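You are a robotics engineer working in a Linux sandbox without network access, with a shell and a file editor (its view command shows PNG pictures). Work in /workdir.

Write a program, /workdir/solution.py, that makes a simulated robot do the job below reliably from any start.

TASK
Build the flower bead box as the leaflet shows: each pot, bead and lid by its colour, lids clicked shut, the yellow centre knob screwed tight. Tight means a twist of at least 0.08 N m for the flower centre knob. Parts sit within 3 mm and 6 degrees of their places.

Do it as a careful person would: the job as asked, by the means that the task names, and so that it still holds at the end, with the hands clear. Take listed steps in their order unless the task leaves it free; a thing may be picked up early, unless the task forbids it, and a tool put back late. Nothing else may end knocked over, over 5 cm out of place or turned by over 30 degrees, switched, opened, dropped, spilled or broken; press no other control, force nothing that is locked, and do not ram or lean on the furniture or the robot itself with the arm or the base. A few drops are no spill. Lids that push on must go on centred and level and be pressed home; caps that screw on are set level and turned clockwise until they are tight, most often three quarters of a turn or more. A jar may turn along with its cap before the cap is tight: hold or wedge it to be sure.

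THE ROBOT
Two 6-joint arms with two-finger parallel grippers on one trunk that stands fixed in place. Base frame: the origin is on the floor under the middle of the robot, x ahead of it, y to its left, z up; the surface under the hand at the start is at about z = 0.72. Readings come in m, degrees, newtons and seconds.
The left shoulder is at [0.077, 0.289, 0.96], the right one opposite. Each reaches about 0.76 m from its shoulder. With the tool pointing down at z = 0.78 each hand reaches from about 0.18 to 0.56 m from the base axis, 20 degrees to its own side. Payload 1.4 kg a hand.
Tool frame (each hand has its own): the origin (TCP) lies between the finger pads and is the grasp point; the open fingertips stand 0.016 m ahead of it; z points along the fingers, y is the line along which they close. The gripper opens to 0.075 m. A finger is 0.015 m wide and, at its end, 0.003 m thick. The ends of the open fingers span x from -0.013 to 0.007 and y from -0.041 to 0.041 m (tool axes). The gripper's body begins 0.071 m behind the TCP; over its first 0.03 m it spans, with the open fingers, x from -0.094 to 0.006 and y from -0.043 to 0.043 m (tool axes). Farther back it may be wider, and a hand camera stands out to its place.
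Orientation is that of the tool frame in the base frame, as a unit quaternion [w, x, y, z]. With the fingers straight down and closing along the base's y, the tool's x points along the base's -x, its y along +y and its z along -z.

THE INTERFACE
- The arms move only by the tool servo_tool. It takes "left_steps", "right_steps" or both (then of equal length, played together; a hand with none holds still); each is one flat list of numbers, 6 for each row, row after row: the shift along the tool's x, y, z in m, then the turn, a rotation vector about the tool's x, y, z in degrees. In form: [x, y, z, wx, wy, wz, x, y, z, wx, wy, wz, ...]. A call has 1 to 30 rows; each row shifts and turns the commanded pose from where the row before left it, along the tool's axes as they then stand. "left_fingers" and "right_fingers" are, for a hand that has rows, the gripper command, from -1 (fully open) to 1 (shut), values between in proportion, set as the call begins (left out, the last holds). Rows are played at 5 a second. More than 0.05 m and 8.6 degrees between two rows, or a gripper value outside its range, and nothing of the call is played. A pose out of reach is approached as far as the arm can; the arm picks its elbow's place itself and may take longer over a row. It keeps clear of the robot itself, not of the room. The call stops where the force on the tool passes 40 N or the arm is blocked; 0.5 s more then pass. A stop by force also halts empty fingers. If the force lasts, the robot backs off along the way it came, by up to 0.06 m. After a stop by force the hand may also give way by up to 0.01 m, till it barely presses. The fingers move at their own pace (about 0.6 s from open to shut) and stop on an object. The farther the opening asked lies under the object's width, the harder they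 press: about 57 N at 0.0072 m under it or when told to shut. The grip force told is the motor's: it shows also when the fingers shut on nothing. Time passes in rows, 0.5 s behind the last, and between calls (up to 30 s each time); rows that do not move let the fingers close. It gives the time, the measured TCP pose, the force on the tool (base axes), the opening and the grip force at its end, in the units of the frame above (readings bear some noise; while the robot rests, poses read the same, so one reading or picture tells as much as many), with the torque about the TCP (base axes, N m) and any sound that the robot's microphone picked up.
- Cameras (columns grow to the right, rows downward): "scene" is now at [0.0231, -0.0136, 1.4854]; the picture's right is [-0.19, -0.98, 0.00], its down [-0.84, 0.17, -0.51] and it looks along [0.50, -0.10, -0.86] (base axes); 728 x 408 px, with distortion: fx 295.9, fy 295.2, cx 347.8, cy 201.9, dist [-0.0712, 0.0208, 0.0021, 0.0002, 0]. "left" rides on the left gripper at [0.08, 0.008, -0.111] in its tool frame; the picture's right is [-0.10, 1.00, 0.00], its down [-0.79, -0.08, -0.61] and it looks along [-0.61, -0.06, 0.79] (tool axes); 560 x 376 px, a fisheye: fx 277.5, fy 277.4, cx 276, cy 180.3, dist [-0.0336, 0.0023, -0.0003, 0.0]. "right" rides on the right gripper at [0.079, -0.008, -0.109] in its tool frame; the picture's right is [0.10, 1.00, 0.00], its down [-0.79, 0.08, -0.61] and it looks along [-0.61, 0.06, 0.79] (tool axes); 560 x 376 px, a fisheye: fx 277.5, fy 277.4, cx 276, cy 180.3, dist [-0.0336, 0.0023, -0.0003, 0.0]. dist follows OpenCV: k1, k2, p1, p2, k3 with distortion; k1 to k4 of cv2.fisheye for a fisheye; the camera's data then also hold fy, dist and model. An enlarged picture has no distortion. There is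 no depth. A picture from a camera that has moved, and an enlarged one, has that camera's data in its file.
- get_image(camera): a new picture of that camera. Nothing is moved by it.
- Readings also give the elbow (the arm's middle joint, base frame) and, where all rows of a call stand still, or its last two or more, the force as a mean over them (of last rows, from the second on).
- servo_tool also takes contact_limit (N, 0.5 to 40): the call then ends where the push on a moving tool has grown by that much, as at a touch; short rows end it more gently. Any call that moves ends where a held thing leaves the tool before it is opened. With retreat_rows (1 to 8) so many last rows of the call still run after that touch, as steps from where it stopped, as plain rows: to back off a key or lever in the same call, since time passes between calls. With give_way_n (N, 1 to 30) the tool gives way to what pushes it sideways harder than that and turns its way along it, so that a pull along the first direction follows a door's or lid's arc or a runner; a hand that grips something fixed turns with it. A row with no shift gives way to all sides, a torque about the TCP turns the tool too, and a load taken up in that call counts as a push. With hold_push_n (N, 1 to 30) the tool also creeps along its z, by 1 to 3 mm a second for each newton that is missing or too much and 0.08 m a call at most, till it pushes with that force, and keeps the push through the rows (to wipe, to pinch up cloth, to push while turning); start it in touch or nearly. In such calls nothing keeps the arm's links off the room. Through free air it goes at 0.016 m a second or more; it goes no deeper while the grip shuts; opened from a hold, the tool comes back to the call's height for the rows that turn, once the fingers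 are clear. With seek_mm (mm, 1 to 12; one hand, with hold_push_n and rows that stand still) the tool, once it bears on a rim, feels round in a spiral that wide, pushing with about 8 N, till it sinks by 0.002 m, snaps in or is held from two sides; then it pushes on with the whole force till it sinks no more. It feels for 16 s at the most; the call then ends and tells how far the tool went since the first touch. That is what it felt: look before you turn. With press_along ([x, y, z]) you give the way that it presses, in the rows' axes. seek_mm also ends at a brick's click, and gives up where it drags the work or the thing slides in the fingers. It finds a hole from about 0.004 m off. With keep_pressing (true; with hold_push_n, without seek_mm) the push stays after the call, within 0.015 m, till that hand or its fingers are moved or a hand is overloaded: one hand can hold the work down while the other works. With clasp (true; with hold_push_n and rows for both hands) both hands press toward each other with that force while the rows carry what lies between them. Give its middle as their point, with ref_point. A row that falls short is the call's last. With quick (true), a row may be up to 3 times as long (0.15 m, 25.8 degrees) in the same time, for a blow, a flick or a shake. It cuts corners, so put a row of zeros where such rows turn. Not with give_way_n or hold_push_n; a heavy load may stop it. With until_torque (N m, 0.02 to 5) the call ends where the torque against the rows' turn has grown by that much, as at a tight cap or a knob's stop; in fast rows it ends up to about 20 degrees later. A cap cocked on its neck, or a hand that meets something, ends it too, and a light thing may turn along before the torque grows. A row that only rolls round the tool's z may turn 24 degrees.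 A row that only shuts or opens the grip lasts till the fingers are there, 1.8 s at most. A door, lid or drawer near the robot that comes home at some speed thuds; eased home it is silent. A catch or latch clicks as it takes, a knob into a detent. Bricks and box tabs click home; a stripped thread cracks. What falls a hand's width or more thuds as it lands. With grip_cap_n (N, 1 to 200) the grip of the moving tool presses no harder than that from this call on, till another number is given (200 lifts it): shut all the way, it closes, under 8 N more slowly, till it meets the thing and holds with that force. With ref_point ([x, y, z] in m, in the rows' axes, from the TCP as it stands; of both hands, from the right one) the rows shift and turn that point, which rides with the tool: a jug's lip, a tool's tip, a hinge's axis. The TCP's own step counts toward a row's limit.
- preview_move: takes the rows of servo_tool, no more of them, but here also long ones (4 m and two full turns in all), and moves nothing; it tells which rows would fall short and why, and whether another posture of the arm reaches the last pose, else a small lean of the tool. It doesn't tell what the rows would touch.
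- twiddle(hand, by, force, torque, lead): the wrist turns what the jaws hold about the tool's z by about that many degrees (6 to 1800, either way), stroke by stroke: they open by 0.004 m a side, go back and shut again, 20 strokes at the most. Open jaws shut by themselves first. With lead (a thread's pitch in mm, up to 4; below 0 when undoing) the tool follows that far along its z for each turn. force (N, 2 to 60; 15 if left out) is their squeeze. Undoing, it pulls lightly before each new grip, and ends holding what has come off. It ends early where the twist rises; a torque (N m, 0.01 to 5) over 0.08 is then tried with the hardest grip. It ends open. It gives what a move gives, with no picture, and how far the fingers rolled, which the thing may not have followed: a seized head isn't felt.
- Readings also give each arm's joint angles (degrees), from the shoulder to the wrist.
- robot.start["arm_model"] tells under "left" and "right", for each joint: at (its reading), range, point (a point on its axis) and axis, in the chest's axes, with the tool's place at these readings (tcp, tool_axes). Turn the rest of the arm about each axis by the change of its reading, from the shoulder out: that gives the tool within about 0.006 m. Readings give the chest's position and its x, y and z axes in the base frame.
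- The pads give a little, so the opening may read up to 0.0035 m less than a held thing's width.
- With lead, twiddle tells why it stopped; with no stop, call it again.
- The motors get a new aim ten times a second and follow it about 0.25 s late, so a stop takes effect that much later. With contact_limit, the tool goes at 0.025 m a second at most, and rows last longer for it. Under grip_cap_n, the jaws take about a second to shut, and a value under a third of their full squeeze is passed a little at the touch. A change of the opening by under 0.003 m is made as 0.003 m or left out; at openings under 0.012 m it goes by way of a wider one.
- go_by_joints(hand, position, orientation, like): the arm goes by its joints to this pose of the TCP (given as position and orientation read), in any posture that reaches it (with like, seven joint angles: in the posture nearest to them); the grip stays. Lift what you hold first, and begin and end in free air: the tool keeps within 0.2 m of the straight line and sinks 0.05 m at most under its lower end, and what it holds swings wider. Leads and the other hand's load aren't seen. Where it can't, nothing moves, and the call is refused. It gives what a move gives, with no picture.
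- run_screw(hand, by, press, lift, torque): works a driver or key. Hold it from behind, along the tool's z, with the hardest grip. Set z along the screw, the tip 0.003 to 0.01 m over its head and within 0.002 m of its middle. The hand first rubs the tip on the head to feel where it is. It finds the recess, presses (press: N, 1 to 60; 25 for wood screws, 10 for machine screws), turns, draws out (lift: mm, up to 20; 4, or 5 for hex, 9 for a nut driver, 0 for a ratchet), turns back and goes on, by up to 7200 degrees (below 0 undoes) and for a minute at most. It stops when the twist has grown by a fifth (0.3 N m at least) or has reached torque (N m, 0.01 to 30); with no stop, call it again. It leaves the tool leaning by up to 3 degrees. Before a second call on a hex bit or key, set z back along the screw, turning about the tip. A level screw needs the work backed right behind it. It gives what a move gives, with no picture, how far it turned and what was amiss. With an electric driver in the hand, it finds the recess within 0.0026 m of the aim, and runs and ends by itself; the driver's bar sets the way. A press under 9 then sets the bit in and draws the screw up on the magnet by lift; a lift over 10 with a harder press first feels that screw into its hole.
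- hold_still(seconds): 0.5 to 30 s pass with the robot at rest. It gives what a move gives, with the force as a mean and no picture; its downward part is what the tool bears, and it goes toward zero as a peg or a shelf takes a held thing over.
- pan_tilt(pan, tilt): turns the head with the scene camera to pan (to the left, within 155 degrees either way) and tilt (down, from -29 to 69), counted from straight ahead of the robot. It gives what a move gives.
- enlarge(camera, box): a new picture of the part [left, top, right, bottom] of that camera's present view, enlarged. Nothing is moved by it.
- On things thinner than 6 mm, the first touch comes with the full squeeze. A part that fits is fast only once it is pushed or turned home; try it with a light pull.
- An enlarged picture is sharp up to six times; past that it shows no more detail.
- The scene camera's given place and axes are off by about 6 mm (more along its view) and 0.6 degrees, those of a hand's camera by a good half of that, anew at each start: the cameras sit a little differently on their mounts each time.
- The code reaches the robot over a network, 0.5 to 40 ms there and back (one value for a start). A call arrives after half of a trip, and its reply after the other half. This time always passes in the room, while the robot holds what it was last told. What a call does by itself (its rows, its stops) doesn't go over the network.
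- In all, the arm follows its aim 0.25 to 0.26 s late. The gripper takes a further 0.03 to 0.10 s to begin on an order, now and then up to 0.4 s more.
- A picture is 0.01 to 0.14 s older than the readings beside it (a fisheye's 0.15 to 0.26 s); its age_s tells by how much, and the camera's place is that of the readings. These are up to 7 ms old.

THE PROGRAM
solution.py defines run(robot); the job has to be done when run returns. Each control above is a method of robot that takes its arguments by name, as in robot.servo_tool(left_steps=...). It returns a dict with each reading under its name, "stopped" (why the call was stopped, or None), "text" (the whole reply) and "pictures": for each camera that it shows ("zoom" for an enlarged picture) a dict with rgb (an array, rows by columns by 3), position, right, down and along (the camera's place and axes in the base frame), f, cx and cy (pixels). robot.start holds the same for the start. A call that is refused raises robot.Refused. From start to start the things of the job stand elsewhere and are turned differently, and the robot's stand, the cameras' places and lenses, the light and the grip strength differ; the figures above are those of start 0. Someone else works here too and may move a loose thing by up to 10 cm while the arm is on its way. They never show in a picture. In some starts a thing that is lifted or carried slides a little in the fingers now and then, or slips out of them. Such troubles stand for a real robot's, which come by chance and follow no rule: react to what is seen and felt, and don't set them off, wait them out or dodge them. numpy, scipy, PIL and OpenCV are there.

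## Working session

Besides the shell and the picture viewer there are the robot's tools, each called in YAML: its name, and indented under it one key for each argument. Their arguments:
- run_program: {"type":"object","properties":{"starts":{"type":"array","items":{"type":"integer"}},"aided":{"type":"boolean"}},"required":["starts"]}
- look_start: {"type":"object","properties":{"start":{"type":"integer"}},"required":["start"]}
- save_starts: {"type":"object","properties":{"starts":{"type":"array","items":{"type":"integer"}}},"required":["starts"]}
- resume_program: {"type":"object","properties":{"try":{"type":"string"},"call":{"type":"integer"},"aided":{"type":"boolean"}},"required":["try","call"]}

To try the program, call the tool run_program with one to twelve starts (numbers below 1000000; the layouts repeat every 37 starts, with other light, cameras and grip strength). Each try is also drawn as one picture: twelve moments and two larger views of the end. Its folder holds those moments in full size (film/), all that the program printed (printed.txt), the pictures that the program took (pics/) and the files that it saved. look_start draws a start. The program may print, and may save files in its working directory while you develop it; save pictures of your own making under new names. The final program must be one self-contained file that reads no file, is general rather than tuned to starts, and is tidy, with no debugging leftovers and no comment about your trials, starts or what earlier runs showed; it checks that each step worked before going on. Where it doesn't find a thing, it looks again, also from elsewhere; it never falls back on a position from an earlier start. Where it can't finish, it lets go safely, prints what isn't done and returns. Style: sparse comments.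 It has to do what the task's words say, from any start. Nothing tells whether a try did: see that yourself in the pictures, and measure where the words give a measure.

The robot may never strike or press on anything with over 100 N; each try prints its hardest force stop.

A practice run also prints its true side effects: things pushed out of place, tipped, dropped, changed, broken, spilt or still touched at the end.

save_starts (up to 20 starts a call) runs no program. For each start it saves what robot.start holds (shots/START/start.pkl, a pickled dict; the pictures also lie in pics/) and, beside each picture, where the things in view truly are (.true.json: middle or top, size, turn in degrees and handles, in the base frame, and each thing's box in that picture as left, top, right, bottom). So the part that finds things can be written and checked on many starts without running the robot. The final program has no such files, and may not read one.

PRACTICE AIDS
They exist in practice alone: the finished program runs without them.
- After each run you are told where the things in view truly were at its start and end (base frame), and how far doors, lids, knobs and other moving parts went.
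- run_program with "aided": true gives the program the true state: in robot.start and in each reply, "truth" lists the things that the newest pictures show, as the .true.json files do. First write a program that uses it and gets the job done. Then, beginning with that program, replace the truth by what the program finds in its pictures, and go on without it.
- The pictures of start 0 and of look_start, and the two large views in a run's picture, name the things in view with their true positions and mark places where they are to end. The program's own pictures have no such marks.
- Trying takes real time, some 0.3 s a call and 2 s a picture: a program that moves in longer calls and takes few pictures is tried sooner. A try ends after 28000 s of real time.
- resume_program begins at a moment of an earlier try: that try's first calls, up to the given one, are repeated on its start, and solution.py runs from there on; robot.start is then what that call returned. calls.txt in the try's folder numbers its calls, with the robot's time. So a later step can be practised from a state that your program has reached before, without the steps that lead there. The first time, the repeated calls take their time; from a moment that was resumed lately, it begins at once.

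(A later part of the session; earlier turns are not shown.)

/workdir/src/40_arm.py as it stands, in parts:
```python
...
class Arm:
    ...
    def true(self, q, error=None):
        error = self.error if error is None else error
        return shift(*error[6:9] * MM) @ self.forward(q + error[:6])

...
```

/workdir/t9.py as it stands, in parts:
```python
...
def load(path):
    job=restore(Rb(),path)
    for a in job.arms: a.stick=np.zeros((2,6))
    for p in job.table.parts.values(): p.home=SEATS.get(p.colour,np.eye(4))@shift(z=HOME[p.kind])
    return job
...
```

```bash
cd /workdir && cat src/40_arm.py
```

```text
# ---------------------------------------------------------------- one arm

JOINTS = [0, 1, 3, 4, 5, 6]
OPEN = 75 * MM
DOWN = turn("y", 180)
PLATE = (0.163, 0.766, 0.868)  # the robot's own mounting plate: front edge, underside and top
TIP = np.array([0, 0, 10 * MM])
STIFFNESS = np.array([80, 80, 80, 20, 9, 9])  # of the joints, in N m per radian
FRICTION = np.array([0.65, 0.85, 1.15, 0.8, 0.95, 0.87])  # in degrees by which the aim must lead
RESPONSE = np.array([0.84, 1.15, 1.0, 0.77, 0.82, 0.8])  # travel for each degree of a pulse beyond that


def tool(position, yaw, lean=0.0):
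    """The tool pointing down, its camera on the near side at yaw 0; a lean points it ahead."""
    return shift(*position) @ turn("z", yaw) @ turn("y", -np.asarray(lean)) @ DOWN


def off_plate(points):
    x, z = points[..., 0], points[..., 2]
    return np.maximum(x - PLATE[0], np.maximum(PLATE[1] - z, z - PLATE[2])).min(-1)


def above(T, height):
    """A tool pose raised; close to the plate, it draws away from it as well."""
    return shift(np.clip(PLATE[0] + 0.045 - T[..., 0, 3], 0, 0.8 * height), 0, height) @ T


class Arm:
    def __init__(self, robot, hand):
        self.robot, self.hand = robot, hand
        self.side = 1 if hand == "left" else -1
        model = robot.start["arm_model"][hand]
        at, limits, point, axis = (np.array(model[k])[JOINTS] for k in ("at", "range", "point", "axis"))
        chest = np.array(robot.start["chest position"])[2] * UP
        self.low, self.high = limits.T
        self.base = np.r_[point[0, :2], point[1, 2]] + chest
        self.offset = apart(point[1], point[0])
        upper, fore = point[2] - point[1], point[3] - point[2]
        self.links = np.linalg.norm([upper, fore, np.cross(point[4] - point[3], axis[4])], axis=1)
        self.bend = at[2] - np.degrees(np.arccos(unit(upper) @ unit(fore)))
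        self.reach = np.zeros(3)
        self.reach = apply(inv(self.forward(at)), np.array(model["tcp"]) + chest)
        self.aim = at
        self.error = np.zeros(12)  # joint zeros, base shift, camera tilt
        self.lens_shift = np.zeros(3)
        self.sightings = []
        self.stick = np.zeros((2, 6))  # friction learnt on the spot: alike both ways, and one-sided
        self.snaps = 0
        self.read(robot.start)
        self.lens = Picture(robot.start["pictures"][hand])
        self.lens_mount = inv(self.reading) @ self.lens.pose
        self.white = self.lens.white
        self.load = None  # the part in the fingers, and how it is held:
        self.held = self.trust = self.grip = self.stance = self.width = self.spare = None

    # ---- kinematics

    def forward(self, q):
        q = np.moveaxis(np.asarray(q, float), -1, 0)
        (a, b, c), s = self.links, self.side
        return (shift(*self.base) @ turn("z", -s * q[0]) @ shift(self.offset) @ turn("y", q[1]) @ shift(z=a)
                @ turn("y", q[2] - self.bend) @ shift(z=b) @ turn("y", q[3] + self.bend) @ shift(z=c)
                @ turn("x", s * (90 - q[4])) @ turn("z", -s * q[5]) @ shift(*self.reach))

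    def backward(self, T):
        """Joint angles for tool poses; NaN where they are out of reach."""
        a, b, c = self.links
        wrist = origin(T @ shift(*-self.reach)) - self.base
        azimuth = np.degrees(np.arctan2(wrist[..., 1], wrist[..., 0]))
        R = turn("z", -azimuth) @ T
        pitch = np.arctan2(R[..., 0, 2], R[..., 2, 2]) % (2 * np.pi)
        r = np.hypot(wrist[..., 0], wrist[..., 1]) - self.offset - c * np.sin(pitch)
        z = wrist[..., 2] - c * np.cos(pitch)
        cosine = (r * r + z * z - a * a - b * b) / (2 * a * b)
        elbow = np.arccos(np.where(np.abs(cosine) < 1, cosine, np.nan))
        q2 = np.degrees(np.arctan2(r, z) - np.arctan2(b * np.sin(elbow), a + b * np.cos(elbow)))
        q3 = np.degrees(elbow) + self.bend
        q5 = 90 + self.side * np.degrees(np.arcsin(np.clip(R[..., 1, 2], -1, 1)))
        q6 = self.side * np.degrees(np.arctan2(-R[..., 1, 0], R[..., 1, 1]))
        return np.stack([-self.side * azimuth, q2, q3, np.degrees(pitch) - q2 - q3, q5, q6], -1)

    def true(self, q, error=None):
        error = self.error if error is None else error
        return shift(*error[6:9] * MM) @ self.forward(q + error[:6])

    def joints(self, T):
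        return self.backward(shift(*-self.error[6:9] * MM) @ T) - self.error[:6]

    def room(self, q):
        """Degrees to the nearest joint limit or to a straight elbow."""
        low = np.maximum(self.low, [-180, -180, self.bend + 12, -180, -180, -180])
        return np.nan_to_num(np.minimum(q - low, self.high - q).min(-1), nan=-90)

    @property
    def pose(self):
        return self.true(self.q)

    def read(self, reply):
        """Takes a reply in; the pose reading refines the coarser joint readings."""
        self.reply = reply
        self.gap = reply[self.hand + "_finger_gap"]
        self.snaps += bool(re.search(r"heard:.*(snap|click)", reply["text"]))
        w, x, y, z = reply[self.hand + "_orientation"]
        T = shift(*reply[self.hand + "_position"])
        T[:3, :3] = Rotation.from_quat([x, y, z, w]).as_matrix()
        q = np.array(reply[self.hand + "_joint angles"])[JOINTS]
        near = self.forward(q + np.vstack([np.zeros(6), np.eye(6) * 0.01]))
        e = np.c_[(origin(T) - origin(near)) / 6e-5, rotvec(T @ inv(near)) / 0.04]
        J = (e[0] - e[1:]).T / 0.01
        self.q = q + np.linalg.solve(J.T @ J + np.eye(6) / 0.03 ** 2, J.T @ e[0])
        self.reading = placed(self.forward(self.q), origin(T))

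    # ---- camera

    def lens_fix(self, error=None):
        error = self.error if error is None else error
        return shift(*TIP) @ spin(error[9:]) @ shift(*(self.lens_shift - TIP))

    def look(self, centre=None, radius=0.0):
        """A picture from the hand, enlarged round a point if one is given, in calibrated coordinates."""
        if centre is None:
            data = self.robot.get_image(camera=self.hand)["pictures"][self.hand]
        else:
            self.lens.pose = self.pose @ self.lens_fix() @ self.lens_mount
            uv = np.clip(self.lens.project(centre), 12, self.lens.size - 13)
            half = np.minimum(max(radius / self.lens.scale(centre), 45), np.minimum(uv, self.lens.size - 1 - uv))
            box = [int(v) for v in (*(uv - half), *(uv + half))]
            data = self.robot.enlarge(camera=self.hand, box=box)["pictures"]["zoom"]
        picture = Picture(data, self.white)
        log("    drift", ((picture.eye - origin(self.reading @ self.lens_mount)) * 1e3).round(2))  #D
        picture.pose = self.pose @ self.lens_fix() @ inv(self.reading) @ picture.pose
        body = np.array(list(itertools.product((-94, 6), (-48, 48), (-64, -100)))) * MM
        near, far = (finger(self.gap, s) for s in (1, -1))
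        picture.blockers = [planes(p) @ inv(self.pose) for p in (near, far, body)]
        keep_picture(self, data, picture)  #D
        return picture

    def find_fingertips(self):
        """Measures where the camera sits on the hand."""
        picture = self.look(apply(self.pose, TIP), 52 * MM)
        picture.blockers = []
        shape = make_fingertips(self.gap)
        T, quality = picture.locate(shape, self.pose, 14 * MM, 0.12, slack=(0.03, 0.03, 0.03, 0.2, 0.2, 0.2))
        log("fingertips", self.hand, quality, apply(inv(self.pose) @ T, TIP) - TIP)  #D
        if quality > 0.8:
            self.lens_shift -= apply(inv(self.pose) @ T, TIP) - TIP
        return quality > 0.8

    def sighting(self, T):
        return self.q, inv(self.pose @ self.lens_fix()) @ T

    def learn(self, sightings, height, mark, surveyed, spread):
        """Calibrates on a thing seen standing level; gives its last pose in the new calibration."""
        self.sightings += [(*sighting, height, mark, surveyed, spread) for sighting in sightings]
        q, X, height, marks, surveyed, spread = (np.array(column) for column in zip(*self.sightings))
        same = (marks[:, None] == marks) / spread ** 2
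        same /= same.sum(1, keepdims=True)
        first = same.argmax(1)

        def misfit(error):
            P = self.true(q, error) @ self.lens_fix(error) @ X
            xy = origin(P)[:, :2]
            yaw = wrap(yaw_of(P) - yaw_of(P[first]))
            rows = np.c_[(xy - same @ xy) / (0.8 * MM), (origin(P)[:, 2] - height) / (0.8 * MM),
                         np.degrees(P[:, :2, 2]) / 0.2, (yaw - same @ yaw) / 0.25] / spread[:, None]
            anchor = np.nan_to_num(same @ xy - surveyed) / (3 * MM) * np.sqrt(same.diagonal())[:, None]
            return np.r_[rows.ravel(), anchor.ravel(), error / ([2] * 3 + [3] * 3 + [10, 10, 3] + [0.4] * 3)]

        result = least_squares(misfit, self.error, loss="soft_l1", f_scale=2, max_nfev=30)
        self.error = result.x
        log("  learn", self.hand, len(q), self.error.round(1), "last", result.fun[6 * len(q) - 6:6 * len(q)].round(1))  #D
        return self.true(q[-1]) @ self.lens_fix() @ X[-1]

    # ---- motion

    def rows(self, aims):
        rows = []
        for aim in aims:
            aim = np.clip(aim, self.low + 0.5, self.high - 0.5)
            step = inv(self.forward(self.aim)) @ self.forward(aim)
            n = int(max(np.linalg.norm(origin(step)) / 0.045, np.linalg.norm(rotvec(step)) / 8)) + 1
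            poses = self.forward(np.linspace(self.aim, aim, n + 1))
            steps = inv(poses[:-1]) @ poses[1:]
            rows += np.c_[origin(steps), rotvec(steps)].tolist()
            self.aim = aim
        return rows

    def play(self, aims, gap=None, **options):
        if self.aim is None:
            raise Trouble("the %s arm was stopped" % self.hand)
        rows = self.rows(aims)
        if gap is not None:
            options[self.hand + "_fingers"] = float(np.clip(1 - 2 * gap / OPEN, -1, 1))
        for i in range(0, len(rows), 30):
            self.read(self.robot.servo_tool(**{self.hand + "_steps": sum(rows[i:i + 30], [])}, **options))
            note_reply(self)  #D
            if self.reply["stopped"]:
                self.aim = None
                raise Trouble(self.reply["stopped"])
            if "out of reach" in self.reply["text"]:
                self.aim = None
                if not self.anchor() or i + 30 < len(rows):
                    raise Trouble("the %s arm fell short" % self.hand)

    def anchor(self):
        """Sets the robot's aim to where the arm is. It drifts, and is unknown after a stop."""
        x, y, z, w = Rotation.from_matrix(self.reading[:3, :3]).as_quat()
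        aim = self.backward(self.reading)
        try:
            self.read(self.robot.go_by_joints(hand=self.hand, position=origin(self.reading).tolist(),
                                              orientation=[w, x, y, z], like=self.reply[self.hand + "_joint angles"]))
        except self.robot.Refused as refusal:  #D
            log("REFUSED", refusal)  #D
            return False  #D
        except self.robot.Refused:
            return False
        self.aim = None if self.reply["stopped"] else aim
        return self.aim is not None

    def regain(self):
        for _ in range(4):
            if self.aim is None:
                rise = self.reading[:3, :3].T @ [0.002, 0, 0.012]
                self.read(self.robot.servo_tool(**{self.hand + "_steps": [*rise.tolist(), 0.0, 0.0, 0.0] * 4}))
                self.anchor()
        if self.aim is None:
            raise Trouble("the %s arm is stuck" % self.hand)

    def bearing(self, q, force):
        """What to add to the joints' aims so that the fingertips press straight down."""
        z = apply(self.true(np.asarray(q)[..., None, :] + np.vstack([np.zeros(6), np.eye(6) * 0.01])), [TIP])[..., 0, 2]
        return np.degrees(force * (z[..., :1] - z[..., 1:]) / np.radians(0.01) / STIFFNESS)

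    def friction(self, q, way):
        weight = np.sin(np.radians(q)) * [0, 1, 0, 0, 0, 0]  # the shoulder's grows with the arm's reach
        return FRICTION + weight * (1.47 - 0.42 * way) + self.stick[0] + way * self.stick[1]

    def follow(self, path, pace, gap=None, push=0.0):
        """Runs along joint angles, leading each joint by its friction."""
        if not np.isfinite(path).all():
            raise Trouble("out of reach")
        steps = inv(self.forward(path[:-1])) @ self.forward(path[1:])
        length = np.r_[0, np.cumsum(np.maximum(np.linalg.norm(origin(steps), axis=1),
                                               np.linalg.norm(rotvec(steps), axis=1) * 0.005) + 1e-9)]
        t = np.arange(int(length[-1] / pace) + (4 if length[-1] > 2 * pace else 2)) + 0.5
        at = np.r_[0, np.cumsum(np.minimum(np.minimum(t / 2.5, t[::-1] / 3.5), 1))]
        at *= length[-1] / at[-1]
        q = np.stack([np.interp(at, length, path[:, j]) for j in range(6)], 1)
        rate = np.diff(q, axis=0) / np.diff(at)[:, None] * min(length[-1], 0.03)
        lead = np.tanh(rate / 0.3) * 0.65 * self.friction(q[1:], np.sign(rate))
        q = q + self.bearing(q, push)
        self.play([*(q[1:] + lead), q[-1] + lead[-1], q[-1]], gap)

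    def straight(self, start, goal, n=12):
        t = np.linspace(0, 1, n)[:, None]
        poses = self.true(start + t * (self.joints(goal) - start))
        return self.joints(placed(poses, origin(poses[0]) + t * (origin(goal) - origin(poses[0]))))

    def move(self, goal, pace=0.015, gap=None):
        self.follow(self.straight(self.q, goal), pace, gap)

    def plate_room(self, q, points):
        """How far the hand is from the mounting plate, both as it is and as the robot reads it."""
        return np.minimum(*(off_plate(apply(T, points)) for T in (self.true(q), self.forward(q))))

    def travel(self, goal, floor, pace=0.035, gap=None):
        """Goes up to the height floor, across and down to the goal."""
        self.anchor()
        self.stick *= [[0.6], [0.25]]
        start, t = self.pose, np.linspace(0, 1, 30)[:, None]
        for height in floor + np.arange(0, 0.13, 0.02):
            a, b = (above(T, max(height - T[2, 3], 0)) for T in (start, goal))
            across = self.joints(a) + t * (self.joints(b) - self.joints(a))
            poses = self.true(across)
            even = self.joints(raised(poses, a[2, 3] + t[:, 0] * (b[2, 3] - a[2, 3]) - poses[:, 2, 3]))
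            across = np.where((self.room(even) > 0)[:, None], even, across)
            if self.plate_room(across, hand_points(max(self.gap, gap or 0))).min() > -2 * MM:
                path = np.vstack([self.straight(self.q, a), across, self.straight(across[-1], goal)])
                return self.follow(path, pace, gap)
        raise Trouble("no clear way for the %s arm" % self.hand)

    def nudge(self, change):
        """A short pulse past each joint's friction; the friction is learnt from the result."""
        before, way = self.q, np.sign(change) * (np.abs(change) > 0.035)
        beyond = 0.14 * np.log(np.expm1(np.maximum(np.abs(change), 0.03) / RESPONSE / 0.14))
        pulse = way * (self.friction(before, way) + beyond)
        self.play([before + pulse, before + pulse, before + change * np.abs(way)])
        short = np.clip(way * (before + change - self.q), -0.5, 0.5)
        self.stick = np.clip(self.stick + [0.25 * short, 0.45 * short * way], -0.7, 0.7)
        log("    nudge", change.round(2), (self.q - before).round(2), self.stick[:, 1].round(2))  #D

    def settle(self, goal, point=TIP, within=1.0 * MM, tilt=1.2, depth=None, tries=10):
        """Brings a point of the tool to its goal, if it can with the joints that move most evenly."""
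        scale = np.array([within, within, depth or within, tilt, tilt, tilt])
        for _ in range(tries + 1):
            near = self.true(self.q + np.vstack([np.zeros(6), np.eye(6) * 0.01]))
            e = np.c_[apply(goal, point) - apply(near, [point])[:, 0], rotvec(goal @ inv(near))] / scale
            worst = max(np.hypot(*e[0, :2]), np.hypot(*e[0, 3:5]), abs(e[0, 2]), abs(e[0, 5]))
            log("    settle", (e[0] * scale * [1e3, 1e3, 1e3, 1, 1, 1]).round(1))  #D
            if worst < 1 or _ == tries:
                return worst < 1
            weight = np.array([1, 1, 1, 0.15, 0.15, 0.5])
            J = (e[0] - e[1:]).T / 0.01
            for used in ([1, 3, 4, 5], [0, 1, 3, 4, 5], [1, 2, 3, 4, 5], [0, 1, 2, 3, 4, 5]):
                change = np.zeros(6)
                change[used] = np.linalg.lstsq(J[:, used] * weight[:, None], e[0] * weight, rcond=None)[0]
                if np.linalg.norm(e[0] - J @ change) < 0.75:
                    break
            self.nudge(change * min(1, 2.5 / np.abs(change).max()))

    def push(self, force):
        self.play([self.q + self.bearing(self.q, force)] * 3)

    def ease(self, gap):
        """Stops pushing, then opens."""
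        self.play([self.q] * 2)
        self.set_gap(gap)

    def set_gap(self, gap):
        order = {self.hand + "_steps": [0.0] * 6, self.hand + "_fingers": float(np.clip(1 - 2 * gap / OPEN, -1, 1))}
        self.read(self.robot.servo_tool(**order))

    def shut(self, force):
        self.play([self.aim] * 2, 0.0, grip_cap_n=force)
```

```bash
cd /workdir && cat src/10_geom.py src/20_shapes.py
```

```text
"""Builds the flower bead box: foot, five pots, five beads, five lids and the centre knob.

Lengths are in metres and angles in degrees. Poses are 4x4 matrices. The scene camera gives the
layout; the hand cameras calibrate the arms and guide every grasp and insertion.
"""
import collections
import functools
import itertools
import re

import cv2
import numpy as np
from scipy.optimize import least_squares
from scipy.spatial import ConvexHull
from scipy.spatial.transform import Rotation

MM = 0.001
TABLE = 0.72
MAT = TABLE + 6 * MM
COLOURS = ("red", "purple", "blue", "teal", "orange")  # anticlockwise round the foot
UP = np.array([0.0, 0.0, 1.0])


class Trouble(Exception):
    """A step did not go as planned."""


# ---------------------------------------------------------------- geometry

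def unit(v):
    return v / (np.linalg.norm(v, axis=-1, keepdims=True) + 1e-12)


def wrap(angle):
    return (angle + 180) % 360 - 180


def shift(x=0.0, y=0.0, z=0.0):
    xyz = np.stack(np.broadcast_arrays(x, y, z), -1)
    T = np.tile(np.eye(4), xyz.shape[:-1] + (1, 1))
    T[..., :3, 3] = xyz
    return T


def turn(axis, angle):
    a = np.radians(angle)
    i, j = {"x": (1, 2), "y": (2, 0), "z": (0, 1)}[axis]
    T = np.tile(np.eye(4), np.shape(a) + (1, 1))
    T[..., i, i] = T[..., j, j] = np.cos(a)
    T[..., j, i] = np.sin(a)
    T[..., i, j] = -np.sin(a)
    return T


def spin(vector):
    T = np.eye(4)
    T[:3, :3] = cv2.Rodrigues(np.radians(np.asarray(vector, float)))[0]
    return T


def rotvec(T):
    return Rotation.from_matrix(T[..., :3, :3]).as_rotvec(degrees=True)


def inv(T):
    return np.linalg.inv(T)


def apply(T, points):
    return np.asarray(points) @ np.swapaxes(T[..., :3, :3], -1, -2) + (
        T[..., :3, 3] if T.ndim == 2 else T[..., None, :3, 3])


def origin(T):
    return T[..., :3, 3]


def placed(T, position):
    T = T.copy()
    T[..., :3, 3] = position
    return T


def yaw_of(T):
    return np.degrees(np.arctan2(T[..., 1, 0], T[..., 0, 0]))


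def tilt_of(T):
    return np.degrees(np.arccos(np.clip(T[..., 2, 2], -1, 1)))


def level(T):
    return shift(*origin(T)) @ turn("z", yaw_of(T))


def raised(T, height):
    return shift(z=height) @ T


def apart(a, b):
    return np.linalg.norm(np.asarray(a)[..., :2] - np.asarray(b)[..., :2], axis=-1)


def circle(radius, n=32):
    a = np.arange(n) * 2 * np.pi / n
    return np.c_[np.cos(a), np.sin(a)] * np.reshape(radius, (-1, 1))


def normals(outline):
    d = unit(np.roll(outline, -1, 0) - outline)
    return np.c_[d[:, 1], -d[:, 0]]


def grow(outline, by):
    n = normals(outline)
    m = np.roll(n, 1, 0)
    return outline + by * (n + m) / (1 + (n * m).sum(1))[:, None]


def lift(outline, *heights):
    return np.vstack([np.c_[outline, np.full(len(outline), z)] for z in heights])


def planes(points):
    return np.unique(ConvexHull(points).equations.round(7), axis=0)
# ---------------------------------------------------------------- shapes

def line(points, step, closed=False, outward=None):
    """Edge samples: place, direction, and the normal of a face that must be in view (or zero)."""
    rows = []
    ends = np.roll(points, -1, 0) if closed else points[1:]
    for i, (a, b) in enumerate(zip(points, ends)):
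        n = max(1, int(round(np.linalg.norm(b - a) / step)))
        face = np.zeros(3) if outward is None else outward[i]
        rows += [np.r_[a + (b - a) * (k + 0.5) / n, unit(b - a), face] for k in range(n)]
    return np.array(rows)


def ring(outline, z, side=0, step=2 * MM):
    """A level edge; side 1 where its wall faces the eye, -1 where it faces away, 0 all round."""
    return line(lift(outline, z), step, True, side * lift(normals(outline), 0))


def moved(E, T):
    return np.c_[apply(T, E[:, :3]), E[:, 3:6] @ T[:3, :3].T, E[:, 6:9] @ T[:3, :3].T]


class Shape:
    def __init__(self, edges, bodies=(), hides=None, skin=None):
        self.fixed, self.skin = np.vstack(edges), skin  # skin: points that show the part's colour
        self.bodies = [planes(b) for b in bodies]
        self.corners = np.vstack(bodies) if bodies else None
        self.solids = self.bodies if hides is None else [planes(b) for b in hides]

    def edges(self, eye):
        return self.fixed

    def solids_at(self, T):
        return [s @ inv(T) for s in self.solids]

    def distance(self, T, points):
        local = apply(inv(T), points.reshape(-1, 3))
        near = np.min([(local @ b[:, :3].T + b[:, 3]).max(1) for b in self.bodies], 0)
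        return near.reshape(points.shape[:-1])


class Bead(Shape):
    """A barrel: its outline moves with the eye. The origin is its middle."""

    def __init__(self, waist=9.63 * MM, flat=6.18 * MM, half=8.24 * MM, mouth=3.54 * MM):
        self.ends = [line(lift(circle(r, 24), half), 1, True) for r in (flat, mouth)]
        self.ends.append(line(lift(circle(flat, 24), -half), 1, True, lift(normals(circle(1, 24)), -0.8)))
        body = np.vstack([lift(circle(flat, 12), half, -half), lift(circle(waist, 12), half / 3, -half / 3)])
        super().__init__(self.ends, [body], [], lift(circle(4.5 * MM, 12), 0, half / 2))
        self.half = half
        self.radii = np.array([waist, waist, half / np.sqrt(1 - (flat / waist) ** 2)])

    def edges(self, eye):
        e = eye / self.radii
        u = unit(np.cross(e, [0.3, 0.9, 0.1]))
        basis = np.array([u, np.cross(unit(e), u)]) * np.sqrt(1 - 1 / (e @ e))
        rim = (circle(1, 48) @ basis + e / (e @ e)) * self.radii
        E = np.c_[rim, unit(np.roll(rim, -1, 0) - np.roll(rim, 1, 0)), np.zeros((48, 3))]
        ends = self.fixed if abs(eye[2]) > 2 * self.half else np.vstack([self.ends[2], moved(self.ends[2], turn("x", 180))])
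        return np.vstack([moved(ends, turn("x", 180 * (eye[2] < 0))), E[np.abs(rim[:, 2]) < 0.95 * self.half]])


ARC = np.radians(np.arange(-6, 7) * 21)
PETAL = np.vstack([np.c_[np.cos(ARC), np.sin(ARC)] * 23, [[-35, 5], [-35, -5]]]) * MM
SEATS = {c: turn("z", 72 * i) @ shift(59 * MM, 0, 11 * MM) for i, c in enumerate(COLOURS)}


def make_pot(height=24 * MM, wall=3.08 * MM):
    edges = [ring(PETAL, height), ring(grow(PETAL, -wall), height), ring(PETAL, 1 * MM, 1)]
    return Shape(edges, [lift(PETAL, 0, height)], skin=lift(grow(PETAL, -2 * wall), height, height / 2))


def make_lid(top=7.5 * MM, under=6.4 * MM, gem=23 * MM, table=4.46 * MM):
    edges = [ring(PETAL, top, -1), ring(PETAL, under, 1), ring(circle(table, 8), gem, step=1 * MM)]
    stone = np.vstack([lift(circle(7.5 * MM, 8), top, 19 * MM), lift(circle(table, 8), gem)])
    return Shape(edges, [lift(PETAL, 0, top), stone], skin=lift(grow(PETAL, -4 * MM), top))


def make_knob(flange=28.1 * MM, thick=2.9 * MM, top=18.2 * MM, grip=15.2 * MM, wave=0.8 * MM):
    lobes = circle(grip + wave * np.cos(np.arange(80) * np.pi / 4), 80)
    edges = [ring(circle(flange), thick), ring(circle(flange), 0, 1), ring(lobes, top)]
    return Shape(edges, [lift(circle(flange, 16), 0, thick), lift(circle(grip + wave, 16), thick, top)],
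                 [lift(circle(grip, 16), thick, top)], lift(circle(grip, 16), thick, top))


def make_foot():
    lobe = np.vstack([ring(circle(33.1 * MM), 9 * MM, step=3 * MM), ring(circle(33.1 * MM), 2 * MM, 1, 3 * MM)])
    seat = np.vstack([ring(circle(11.9 * MM, 24), 11 * MM), lobe[lobe[:, 0] > -3 * MM],
                      ring(grow(PETAL, 3.4 * MM), 16.9 * MM, step=4 * MM),
                      ring(grow(PETAL, 1.85 * MM), 17.35 * MM, step=4 * MM)])
    spots = [T @ shift(z=-11 * MM) for T in SEATS.values()]
    edges = [moved(seat, T) for T in spots] + [ring(circle(12 * MM), 39.6 * MM), ring(circle(3 * MM, 16), 49.7 * MM)]
    post = [lift(circle(12 * MM, 16), 0, 39.6 * MM), lift(circle(4 * MM, 8), 39.6 * MM, 49.7 * MM)]
    return Shape(edges, post + [apply(T, lift(circle(33 * MM, 12), 0, 17 * MM)) for T in spots], post,
                 lift(circle(9 * MM, 12), 20 * MM, 30 * MM))


def make_fingertips(gap):
    lines = (((4, 0, 16), (-4, 0, 16), 1), ((-8, 0, 12), (-20, 0, -3), 2),
             ((7, 3.54, 12), (7, 6.38, -4), 1.4), ((7, 1.7, 16.1), (7, 2.7, 16.1), 0.25))
    return Shape([line((np.array([a, b]) * MM + [0, gap / 2, 0]) * [1, side, 1], step * MM)
                  for a, b, step in lines for side in (1, -1)])


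def finger(gap, side):
    """Points on one finger, in the tool frame, from its tip to its base."""
    points = []
    for s in (0, 3, 7, 12, 18, 26, 36, 48, 62, 77):
        for k in np.linspace(0, 1, 3 + s // 10):
            x = 7 - k * (11 + min(s, 4) + 0.8 * s)
            points += [(x, y, 16 - s) for y in (0, 3 + s * (0.2 + 0.22 * k * min(s / 40, 1)))]
    return (np.array(points) * MM + [0, gap / 2, 0]) * [1, side, 1]


def hand_points(gap):
    body = itertools.product((-96, -44, 6), (-68, 0, 68), (-71, -85, -100))
    camera = itertools.product((62, 100), (-18, 18), (-98, -140))
    motor = lift(circle(38, 8) + [-44, 0], -130, -170, -210)
    return np.vstack([finger(gap, 1), finger(gap, -1), np.vstack([*body, *camera, motor]) * MM])


SHAPES = {"pot": make_pot(), "lid": make_lid(), "bead": Bead(), "knob": make_knob(), "foot": make_foot()}
```

```bash
cd /workdir && cat src/50_scene.py; cat t9.py t12.py; cat dbg.py
```

```text
# ---------------------------------------------------------------- the table

REST = {"pot": 0.0, "lid": 0.0, "bead": 8.2 * MM, "lying": 9.6 * MM, "knob": 0.0, "foot": 0.0}  # origin's height
RADIUS = {"pot": 35 * MM, "lid": 35 * MM, "bead": 10 * MM, "knob": 28 * MM, "foot": 92 * MM}
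REPEAT = {"pot": 360, "lid": 360, "bead": 0.01, "lying": 180, "knob": 36, "foot": 360}  # looks the same after this turn
HOME = {"pot": 0.0, "bead": 11.2 * MM, "lid": 18.2 * MM, "knob": 39.6 * MM, "foot": 0.0}  # above its seat or the table
PERCH = {"pot": 14 * MM, "bead": 20 * MM, "lid": 32 * MM, "knob": 45 * MM}  # about how high it lands on the foot
HIDDEN = 0.235  # nearer than this, the plate may hide a thing from the scene camera
LEVEL = (0.02, 0.02, 0.002, 0.5, 0.5, 10)


def better(*fits):
    return max(fits, key=lambda fit: fit[1])


class Part:
    def __init__(self, kind, colour):
        self.kind, self.colour, self.shape = kind, colour, SHAPES[kind]
        self.pose = None
        self.surveyed = None  # its place in the scene camera, until it is touched
        self.mark = 0  # changes whenever it may have moved
        self.home = SEATS.get(colour, np.eye(4)) @ shift(z=HOME[kind])  # its place in the foot's frame
        self.fitted = None  # its pose on the foot

    def __str__(self):
        return "%s %s" % (self.colour, self.kind)

    @property
    def stance(self):
        return "lying" if self.kind == "bead" and 50 < tilt_of(self.pose) < 130 else self.kind

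    @property
    def frame(self):
        """A level frame at the part; a lying bead's x runs along its hole."""
        return level(self.pose @ turn("y", -90) if self.stance == "lying" else self.pose)

    def put(self, pose, surveyed=False):
        self.pose, self.mark = pose, next(Table.marks)
        self.surveyed = origin(pose)[:2] if surveyed else np.full(2, np.nan)


class Table:
    """Where the mat and the parts are."""
    marks = itertools.count(1)

    def __init__(self, robot):
        self.robot = robot
        self.foot, self.knob = Part("foot", "pink"), Part("knob", "yellow")
        self.parts = {(k, c): Part(k, c) for k in ("pot", "bead", "lid") for c in COLOURS}
        self.parts.update({("knob", "yellow"): self.knob, ("foot", "pink"): self.foot})
        self.lens = None

    def off_mat(self, p):
        """Distance from the mat's edge, below zero on the mat."""
        p = np.asarray(p)
        return (np.abs((p[..., :2] - self.mat_centre) @ self.mat_axes) - self.mat_half).max(-1)

    def surface(self, p):
        return np.where(self.off_mat(p) < 0, MAT, TABLE)

    def where(self, part):
        return part.pose if part.fitted is None else self.foot.pose @ part.fitted

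    def others(self, *excepted):
        return [(p, self.where(p)) for p in self.parts.values() if p not in excepted and self.where(p) is not None]

    def block(self, picture, *excepted):
        for part, T in self.others(*excepted):
            if part.fitted is None or self.foot not in excepted:
                picture.blockers += [b @ inv(T) for b in part.shape.solids or part.shape.bodies]
        return picture

    def assembly(self):
        """The foot with what is fitted on it, as one shape."""
        shape = Shape([self.foot.shape.fixed])
        shape.solids = list(self.foot.shape.solids)
        for part in self.parts.values():
            if part.fitted is not None and part.kind != "bead":
                shape.solids += [b @ inv(part.fitted) for b in part.shape.bodies]
                if part.kind != "knob":
                    shape.fixed = np.vstack([shape.fixed, moved(part.shape.fixed, part.fitted)])
        return shape

    def find_mat(self, picture):
        xs, ys = np.arange(0.2, 0.95, 0.002), np.arange(-0.8, 0.8, 0.002)
        grid = np.stack(np.broadcast_arrays(xs[:, None], ys, MAT), -1)
        uv = picture.project(grid)
        green = picture.sample(picture.mask("mat") * np.float32(1), uv)[..., 0] * picture.inside(uv) > 0.5
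        green = cv2.morphologyEx(green.astype(np.uint8), cv2.MORPH_OPEN, np.ones((3, 21), np.uint8))
        outline = max(cv2.findContours(green, cv2.RETR_EXTERNAL, cv2.CHAIN_APPROX_NONE)[0], key=cv2.contourArea)
        corners = cv2.boxPoints(cv2.minAreaRect(outline))[:, ::-1] * 0.002 + [xs[0], ys[0]]
        sides = sorted([corners[1] - corners[0], corners[2] - corners[1]], key=np.linalg.norm)
        self.mat_centre, self.mat_axes = corners.mean(0), unit(np.array(sides)).T
        self.mat_half = np.linalg.norm(sides, axis=1) / 2 + MM
        self.front, self.back = self.mat_centre[0] + np.array([-1, 1]) * self.mat_half[0]

    def zoom(self, points):
        uv = self.lens.project(points)
        box = [int(v) for v in (*np.maximum(uv.min(0), 0), *np.minimum(uv.max(0), self.lens.size - 1))]
        data = self.robot.enlarge(camera="scene", box=box)["pictures"]["zoom"]
        picture = Picture(data, self.lens.white)
        keep_picture(None, data, picture)  #D
        return picture

    def overview(self):
        """Enlarged scene pictures that cover the work area."""
        if self.lens is None:
            self.robot.pan_tilt(pan=0, tilt=60)
            self.lens = Picture(self.robot.get_image(camera="scene")["pictures"]["scene"])
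            self.find_mat(self.lens)
        rows = ((0.19, self.front + 0.08), (self.front - 0.03, self.back - 0.03))
        return [self.zoom([(x, self.mat_centre[1] + y + dy, MAT) for x in xs for dy in (-0.22, 0.22)])
                for xs in rows for y in (-0.31, 0, 0.31)]

    def patches(self, picture, colour):
        return [(p, area) for p, area, cut in picture.blobs(colour, TABLE + 15 * MM)
                if not cut and area > 0.6e-4 and 0.12 < p[0] < self.back - 0.015
                and abs(p[1] - self.mat_centre[1]) < 0.6]

    def spot_foot(self, picture):
        """Finds the ring of five colours, then the foot's edges; gives the pose and how well it fits."""
        seats = np.array([complex(*origin(T)[:2]) for T in SEATS.values()])
        dots = [np.array([complex(*p[:2]) for p, _ in self.patches(picture, c)] + [9]) for c in COLOURS]
        best = 0.09, None, None
        for i, j in itertools.combinations(range(5), 2):
            for a, b in itertools.product(dots[i][:-1], dots[j][:-1]):
                way = np.exp(1j * np.angle((b - a) / (seats[j] - seats[i])))
                middle = (a + b - way * (seats[i] + seats[j])) / 2
                wanted = middle + way * seats
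                nearest = np.array([d[np.abs(d - w).argmin()] for d, w in zip(dots, wanted)])
                misses = np.minimum(np.abs(nearest - wanted), 0.03)
                if misses.sum() < best[0]:
                    T = shift(middle.real, middle.imag, self.surface((middle.real, middle.imag)))
                    best = misses.sum(), T @ turn("z", np.angle(way, deg=True)), np.where(misses < 0.03, nearest, np.nan)
        _, T, found = best
        if T is None:
            return None, 0.0
        if picture.eye[2] > 1.2:
            return picture.locate(self.assembly(), T, 0.025, 0, range(-12, 13, 3), slack=LEVEL)
        seen = np.isfinite(found)
        points = origin(np.array(list(SEATS.values())))[seen]
        uv = picture.project(lift(np.c_[found.real, found.imag][seen], TABLE + 15 * MM))

        def pose(x):
            return shift(*x[:3] * MM) @ T @ spin(x[3:])

        def misfit(x):
            miss = (picture.project(apply(pose(x), points)) - uv) * picture.scale(origin(T)) / MM
            return np.r_[miss.ravel(), x / [30, 30, 15, 3, 3, 10]]

        T = pose(least_squares(misfit, np.zeros(6), loss="soft_l1").x)
        return picture.locate(self.assembly(), T, 6 * MM, 0.04, (-2, 0, 2), 2.5)

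    def find_foot(self, pictures):
        T, quality = better(*map(self.spot_foot, pictures))
        if quality > 0.4:
            self.foot.put(placed(level(T), [*origin(T)[:2], self.surface(origin(T))]), True)
            log("  foot at", origin(T), yaw_of(T), quality)  #D
        return quality > 0.4

    def find_loose(self, pictures):
        """The best sighting of each part that is not on the foot."""
        best = {}
        for picture, colour in itertools.product(pictures, COLOURS + ("yellow",)):
            for p, area in self.patches(picture, colour):
                if apart(p, origin(self.foot.pose)) < 0.08 or apart(p, picture.eye) > 1.3 * (picture.eye[2] - TABLE):
                    continue
                kinds = ["knob"] if colour == "yellow" else ["bead"] if area < 7e-4 else ["pot", "lid"]
                sightings = []
                for kind in kinds:
                    part, floor = self.parts[kind, colour], self.surface(p)
                    middle = picture.ground(picture.project(p), floor + (12 if kind == "pot" else 8) * MM)
                    T = shift(*middle[:2], floor + REST[kind])
                    if kind == "bead":
                        sightings.append((min(area / 2.8e-4, 2.8e-4 / area), part, T))
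                    elif area > 10e-4:
                        yaws = range(0, 36 if kind == "knob" else 360, 9)
                        T, quality = picture.locate(part.shape, T, 12 * MM, 0, yaws, slack=LEVEL)
                        sightings.append((quality, part, T))
                        show(str(part), picture, T, quality)  #D
                        if quality > 0.9:
                            break
                quality, part, T = max(sightings, key=lambda item: item[0], default=(0, None, None))
                if quality > best.get(part, (0.45,))[0] and part.fitted is None:
                    best[part] = quality, T
        return {part: T for part, (_, T) in best.items()}
from lib import *
import lib
src=open('dbg.py').read()
exec(src[src.index('def restore'):])
class Rb: pass
def load(path):
    job=restore(Rb(),path)
    for a in job.arms: a.stick=np.zeros((2,6))
    for p in job.table.parts.values(): p.home=SEATS.get(p.colour,np.eye(4))@shift(z=HOME[p.kind])
    return job
if __name__=='__main__':
  for s in (46,55):
    job=load(f'runs/025_start{s}/ck_findingtheparts.pkl'); t=job.table
    print(s,'front',t.front,'foot',origin(t.foot.pose),[(str(p),origin(T)[:2].round(3).tolist()) for p,T in t.others() if T[0,3]<0.33])
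    p=t.parts['bead','purple']; keep=p.pose
    x = min(0.335, t.front - 0.098) if t.front > 0.385 else t.front + 0.068
    job.plan.site=shift(x,0,0.72)
    for xx in (keep[0,3],0.175,0.17,0.165,0.16):
        p.pose=placed(keep,[xx,keep[1,3],keep[2,3]]); t0=time.time()
        print(xx,'obstacle',job.plan.obstacle(p),round(time.time()-t0,2))
        try: job.plan.route(p,job.plan.spots_for(p),False)
        except Trouble as e: print(e)
from t9 import *
job=load('runs/030_start124/ck_thepurplepot.pkl'); t=job.table
print('mat',t.front,t.back,t.mat_centre,t.mat_half,[a.links for a in job.arms],job.arms[0].offset,job.arms[0].reach)
p=t.parts['pot','blue']; p.pose=shift(0.649,0.046,0.726)@turn('z',21)
g=GRIPS['pot']
for a in job.arms:
    P=p.frame@g.poses; q=a.joints(P); hi=a.joints(above(P,np.maximum(0.825-P[:,2,3],0.045)))
    k=np.argsort(-np.minimum(a.room(q),a.room(hi)+3))[:6]
    print(a.hand); print(np.c_[g.yaw[k],g.lean[k],a.room(q)[k],a.room(hi)[k],q[k],job.plan.effort(a,P,g.points,[p])[k],job.plan.effort(a,P,g.points)[k]].round(1))
import pickle, time
np.set_printoptions(precision=4, suppress=True, linewidth=200)
KEEP = []; TAU = []
CLOCK = [0.0]
def log(*a):
    print('%.0f' % CLOCK[0], *[round(float(x), 3) if isinstance(x, (float, np.floating)) else x for x in a], file=open('log.txt', 'a'))
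def keep_picture(arm, data, picture):
    KEEP.append(1); picture.n = len(KEEP)
    d = {k: v for k, v in data.items() if k != 'rgb'}; d['png'] = cv2.imencode('.png', data['rgb'])[1]
    d.update(pose=picture.pose, white=picture.white, blockers=picture.blockers)
    if arm: d.update(tool=arm.pose, gap=arm.gap, q=arm.q, hand=arm.hand, truth=arm.reply.get('truth'))
    pickle.dump(d, open('p%03d.pkl' % picture.n, 'wb'))
def note_reply(arm):
    CLOCK[0] = arm.reply['time_s']
    if arm.aim is not None and not arm.reply['stopped']:
        near = arm.forward(arm.q + np.vstack([np.zeros(6), np.eye(6) * 0.01]))
        J = np.c_[origin(near[1:]) - origin(near[0]), np.radians(rotvec(near[1:] @ inv(near[0])))] / np.radians(0.01)
        w = np.r_[arm.reply[arm.hand + '_wrist_force'], arm.reply[arm.hand + '_moment']]
        TAU.append((arm.hand, CLOCK[0], arm.aim - arm.q, J @ w, w, arm.q)); pickle.dump(TAU[-1], open('tau.pkl', 'ab'))
    extra = [l for l in arm.reply['text'].split('\n') if not l.startswith(("left_", "right_", "left joints", "right joints", "time_s", "chest", "head", "truth", "stops so"))]
    if extra: log('   REPLY', ' | '.join(extra)[:300])
def show(tag, picture, T, quality):
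    log('  see', tag, 'p%d' % picture.n, 'q', quality, (origin(T) * 1e3).round(1), 'yaw', round(float(yaw_of(T)), 1), 'tilt', round(float(tilt_of(T)), 1))
    pickle.dump((tag, picture.n, T, quality), open('fits.pkl', 'ab'))
import traceback, os
class Counted:
    def __init__(s, robot): s.r = robot; s.n = 0; s.start = robot.start; s.Refused = robot.Refused
    def __getattr__(s, name):
        f = getattr(s.r, name)
        def g(**k):
            s.n += 1
            return f(**k)
        return g
def checkpoint(job, tag):
    skip = ('load', 'robot', 'parts', 'foot', 'knob', 'shape', 'lens', 'arms', 'table', 'plan', 'clicked')
    own = lambda o: {k: v for k, v in vars(o).items() if k not in skip}
    pickle.dump(dict(job=own(job), clicked=[p.colour for p in job.clicked], site=job.plan.site, loads=[a.load and (a.load.kind, a.load.colour) for a in job.arms], arms=[own(a) for a in job.arms], table=own(job.table), parts={k: own(p) for k, p in job.table.parts.items()},
                     lens=vars(job.table.lens), start=job.robot.start, n=job.robot.n, mark=next(Table.marks)), open('ck_%s.pkl' % tag, 'wb'))
    log('CHECKPOINT', tag, 'call', job.robot.n)
def restore(robot, path):
    d = pickle.load(open(path, 'rb')); robot.start = d['start']; robot.n = d['n']; job = Job(robot); vars(job).update(d['job']); vars(job.table).update(d['table'])
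    job.table.lens = Picture.__new__(Picture); vars(job.table.lens).update(d['lens']); Table.marks = itertools.count(d['mark'])
    for a, v in zip(job.arms, d['arms']): vars(a).update(v)
    for k, v in d['parts'].items(): vars(job.table.parts[k]).update(v)
    for a, k in zip(job.arms, d.get('loads', [None] * 2)): a.load = k and job.table.parts[k]
    job.plan.site = d.get('site'); job.clicked = {job.table.parts['lid', c] for c in d.get('clicked', [])}
    return job
```

```bash
cd /workdir && ls shots | tr '\n' ' '; echo; cat > t13.py <<'EOF'
import json,glob,numpy as np
rows=[]
for s in sorted(map(int,[p.split('/')[-1] for p in glob.glob('shots/*')])):
    if s>36: continue
    seen={}
    for f in glob.glob(f'shots/{s}/pics/*.true.json'):
        d=json.load(open(f))
        d=d if isinstance(d,list) else d.get('things',d)
        for t in d: seen[t['name']]=t
    if s==0: print(list(seen.values())[0]); print(list(seen))
    P=[(n,t.get('middle') or t.get('top')) for n,t in seen.items() if 'mat' not in n and 'leaflet' not in n]
    R=[(round(min(np.hypot(p[0]-0.077,p[1]-y) for y in(0.289,-0.289)),3),n,p[0],p[1]) for n,p in P]
    print(s,sorted(R)[::-1][:3])
EOF
python3 t13.py
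```

```text
0 1 10 11 12 13 14 15 16 17 18 19 2 3 4 5 6 7 8 9 
{'name': 'flower box foot', 'centre': [0.526, -0.08, 0.751], 'size': [0.178, 0.173, 0.05], 'yaw': -90.0, 'tilt': 0, 'foot_top_z': [0.726, 0.776], 'box': [143, 143, 240, 223]}
['flower box foot', 'round bead', 'petal pot', 'petal lid']Traceback (most recent call last):
  File "/workdir/t13.py", line 12, in <module>
    R=[(round(min(np.hypot(p[0]-0.077,p[1]-y) for y in(0.289,-0.289)),3),n,p[0],p[1]) for n,p in P]
              ~~~^^^^^^^^^^^^^^^^^^^^^^^^^^^^^^^^^^^^^^^^^^^^^^^^^^^^
  File "/workdir/t13.py", line 12, in <genexpr>
    R=[(round(min(np.hypot(p[0]-0.077,p[1]-y) for y in(0.289,-0.289)),3),n,p[0],p[1]) for n,p in P]
                           ~^^^
TypeError: 'NoneType' object is not subscriptable
```

```bash
cd /workdir && python3 t12.py; grep -h -i -E "moved|someone|shift" runs/0[23]*/result.txt 2>/dev/null | head; ls runs/030_start124 | grep -v pkl
```

```text
mat 0.4556840088271371 0.8012845877505071 [ 0.6285 -0.0659] [0.1728 0.4425] [array([0.264 , 0.2522, 0.074 ]), array([0.264 , 0.2522, 0.074 ])] 0.020019240744843455 [ 0.044  -0.      0.1662]
left
[[  90.   -28.   -14.   -14.    15.4   83.5   29.3   49.    66.9  132.     inf    inf]
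 [  90.   -28.   -14.   -14.    15.4   83.5   29.3   49.    66.9  132.     inf    inf]
 [ 169.5  -28.   -21.7  -21.7   31.1   75.6   45.9   36.2  107.3 -139.7    inf    inf]
 [ 169.5  -28.   -21.7  -21.7   31.1   75.6   45.9   36.2  107.3 -139.7    inf    inf]
 [ 153.   -28.   -40.3  -40.3   28.    68.7   60.8   23.5   99.2 -158.3    inf    inf]
 [ 153.   -28.   -40.3  -40.3   28.    68.7   60.8   23.5   99.2 -158.3    inf    inf]]
right
[[ 207.   -28.   -38.5  -38.5   26.5   80.    37.7   34.6   80.1  156.5    inf    inf]
 [ 207.   -28.   -38.5  -38.5   26.5   80.    37.7   34.6   80.1  156.5    inf    inf]
 [ 169.5  -28.   -44.9  -44.9   34.6   80.8   36.    35.8  101.1 -162.9    inf    inf]
 [ 169.5  -28.   -44.9  -44.9   34.6   80.8   36.    35.8  101.1 -162.9    inf    inf]
 [ 180.   -28.   -56.3  -56.3   32.4   77.1   43.9   30.    95.3 -174.3    inf    inf]
 [ 180.   -28.   -56.3  -56.3   32.4   77.1   43.9   30.    95.3 -174.3    inf    inf]]
calls.txt
film
film.png
log.txt
pics
printed.txt
solution.py
```

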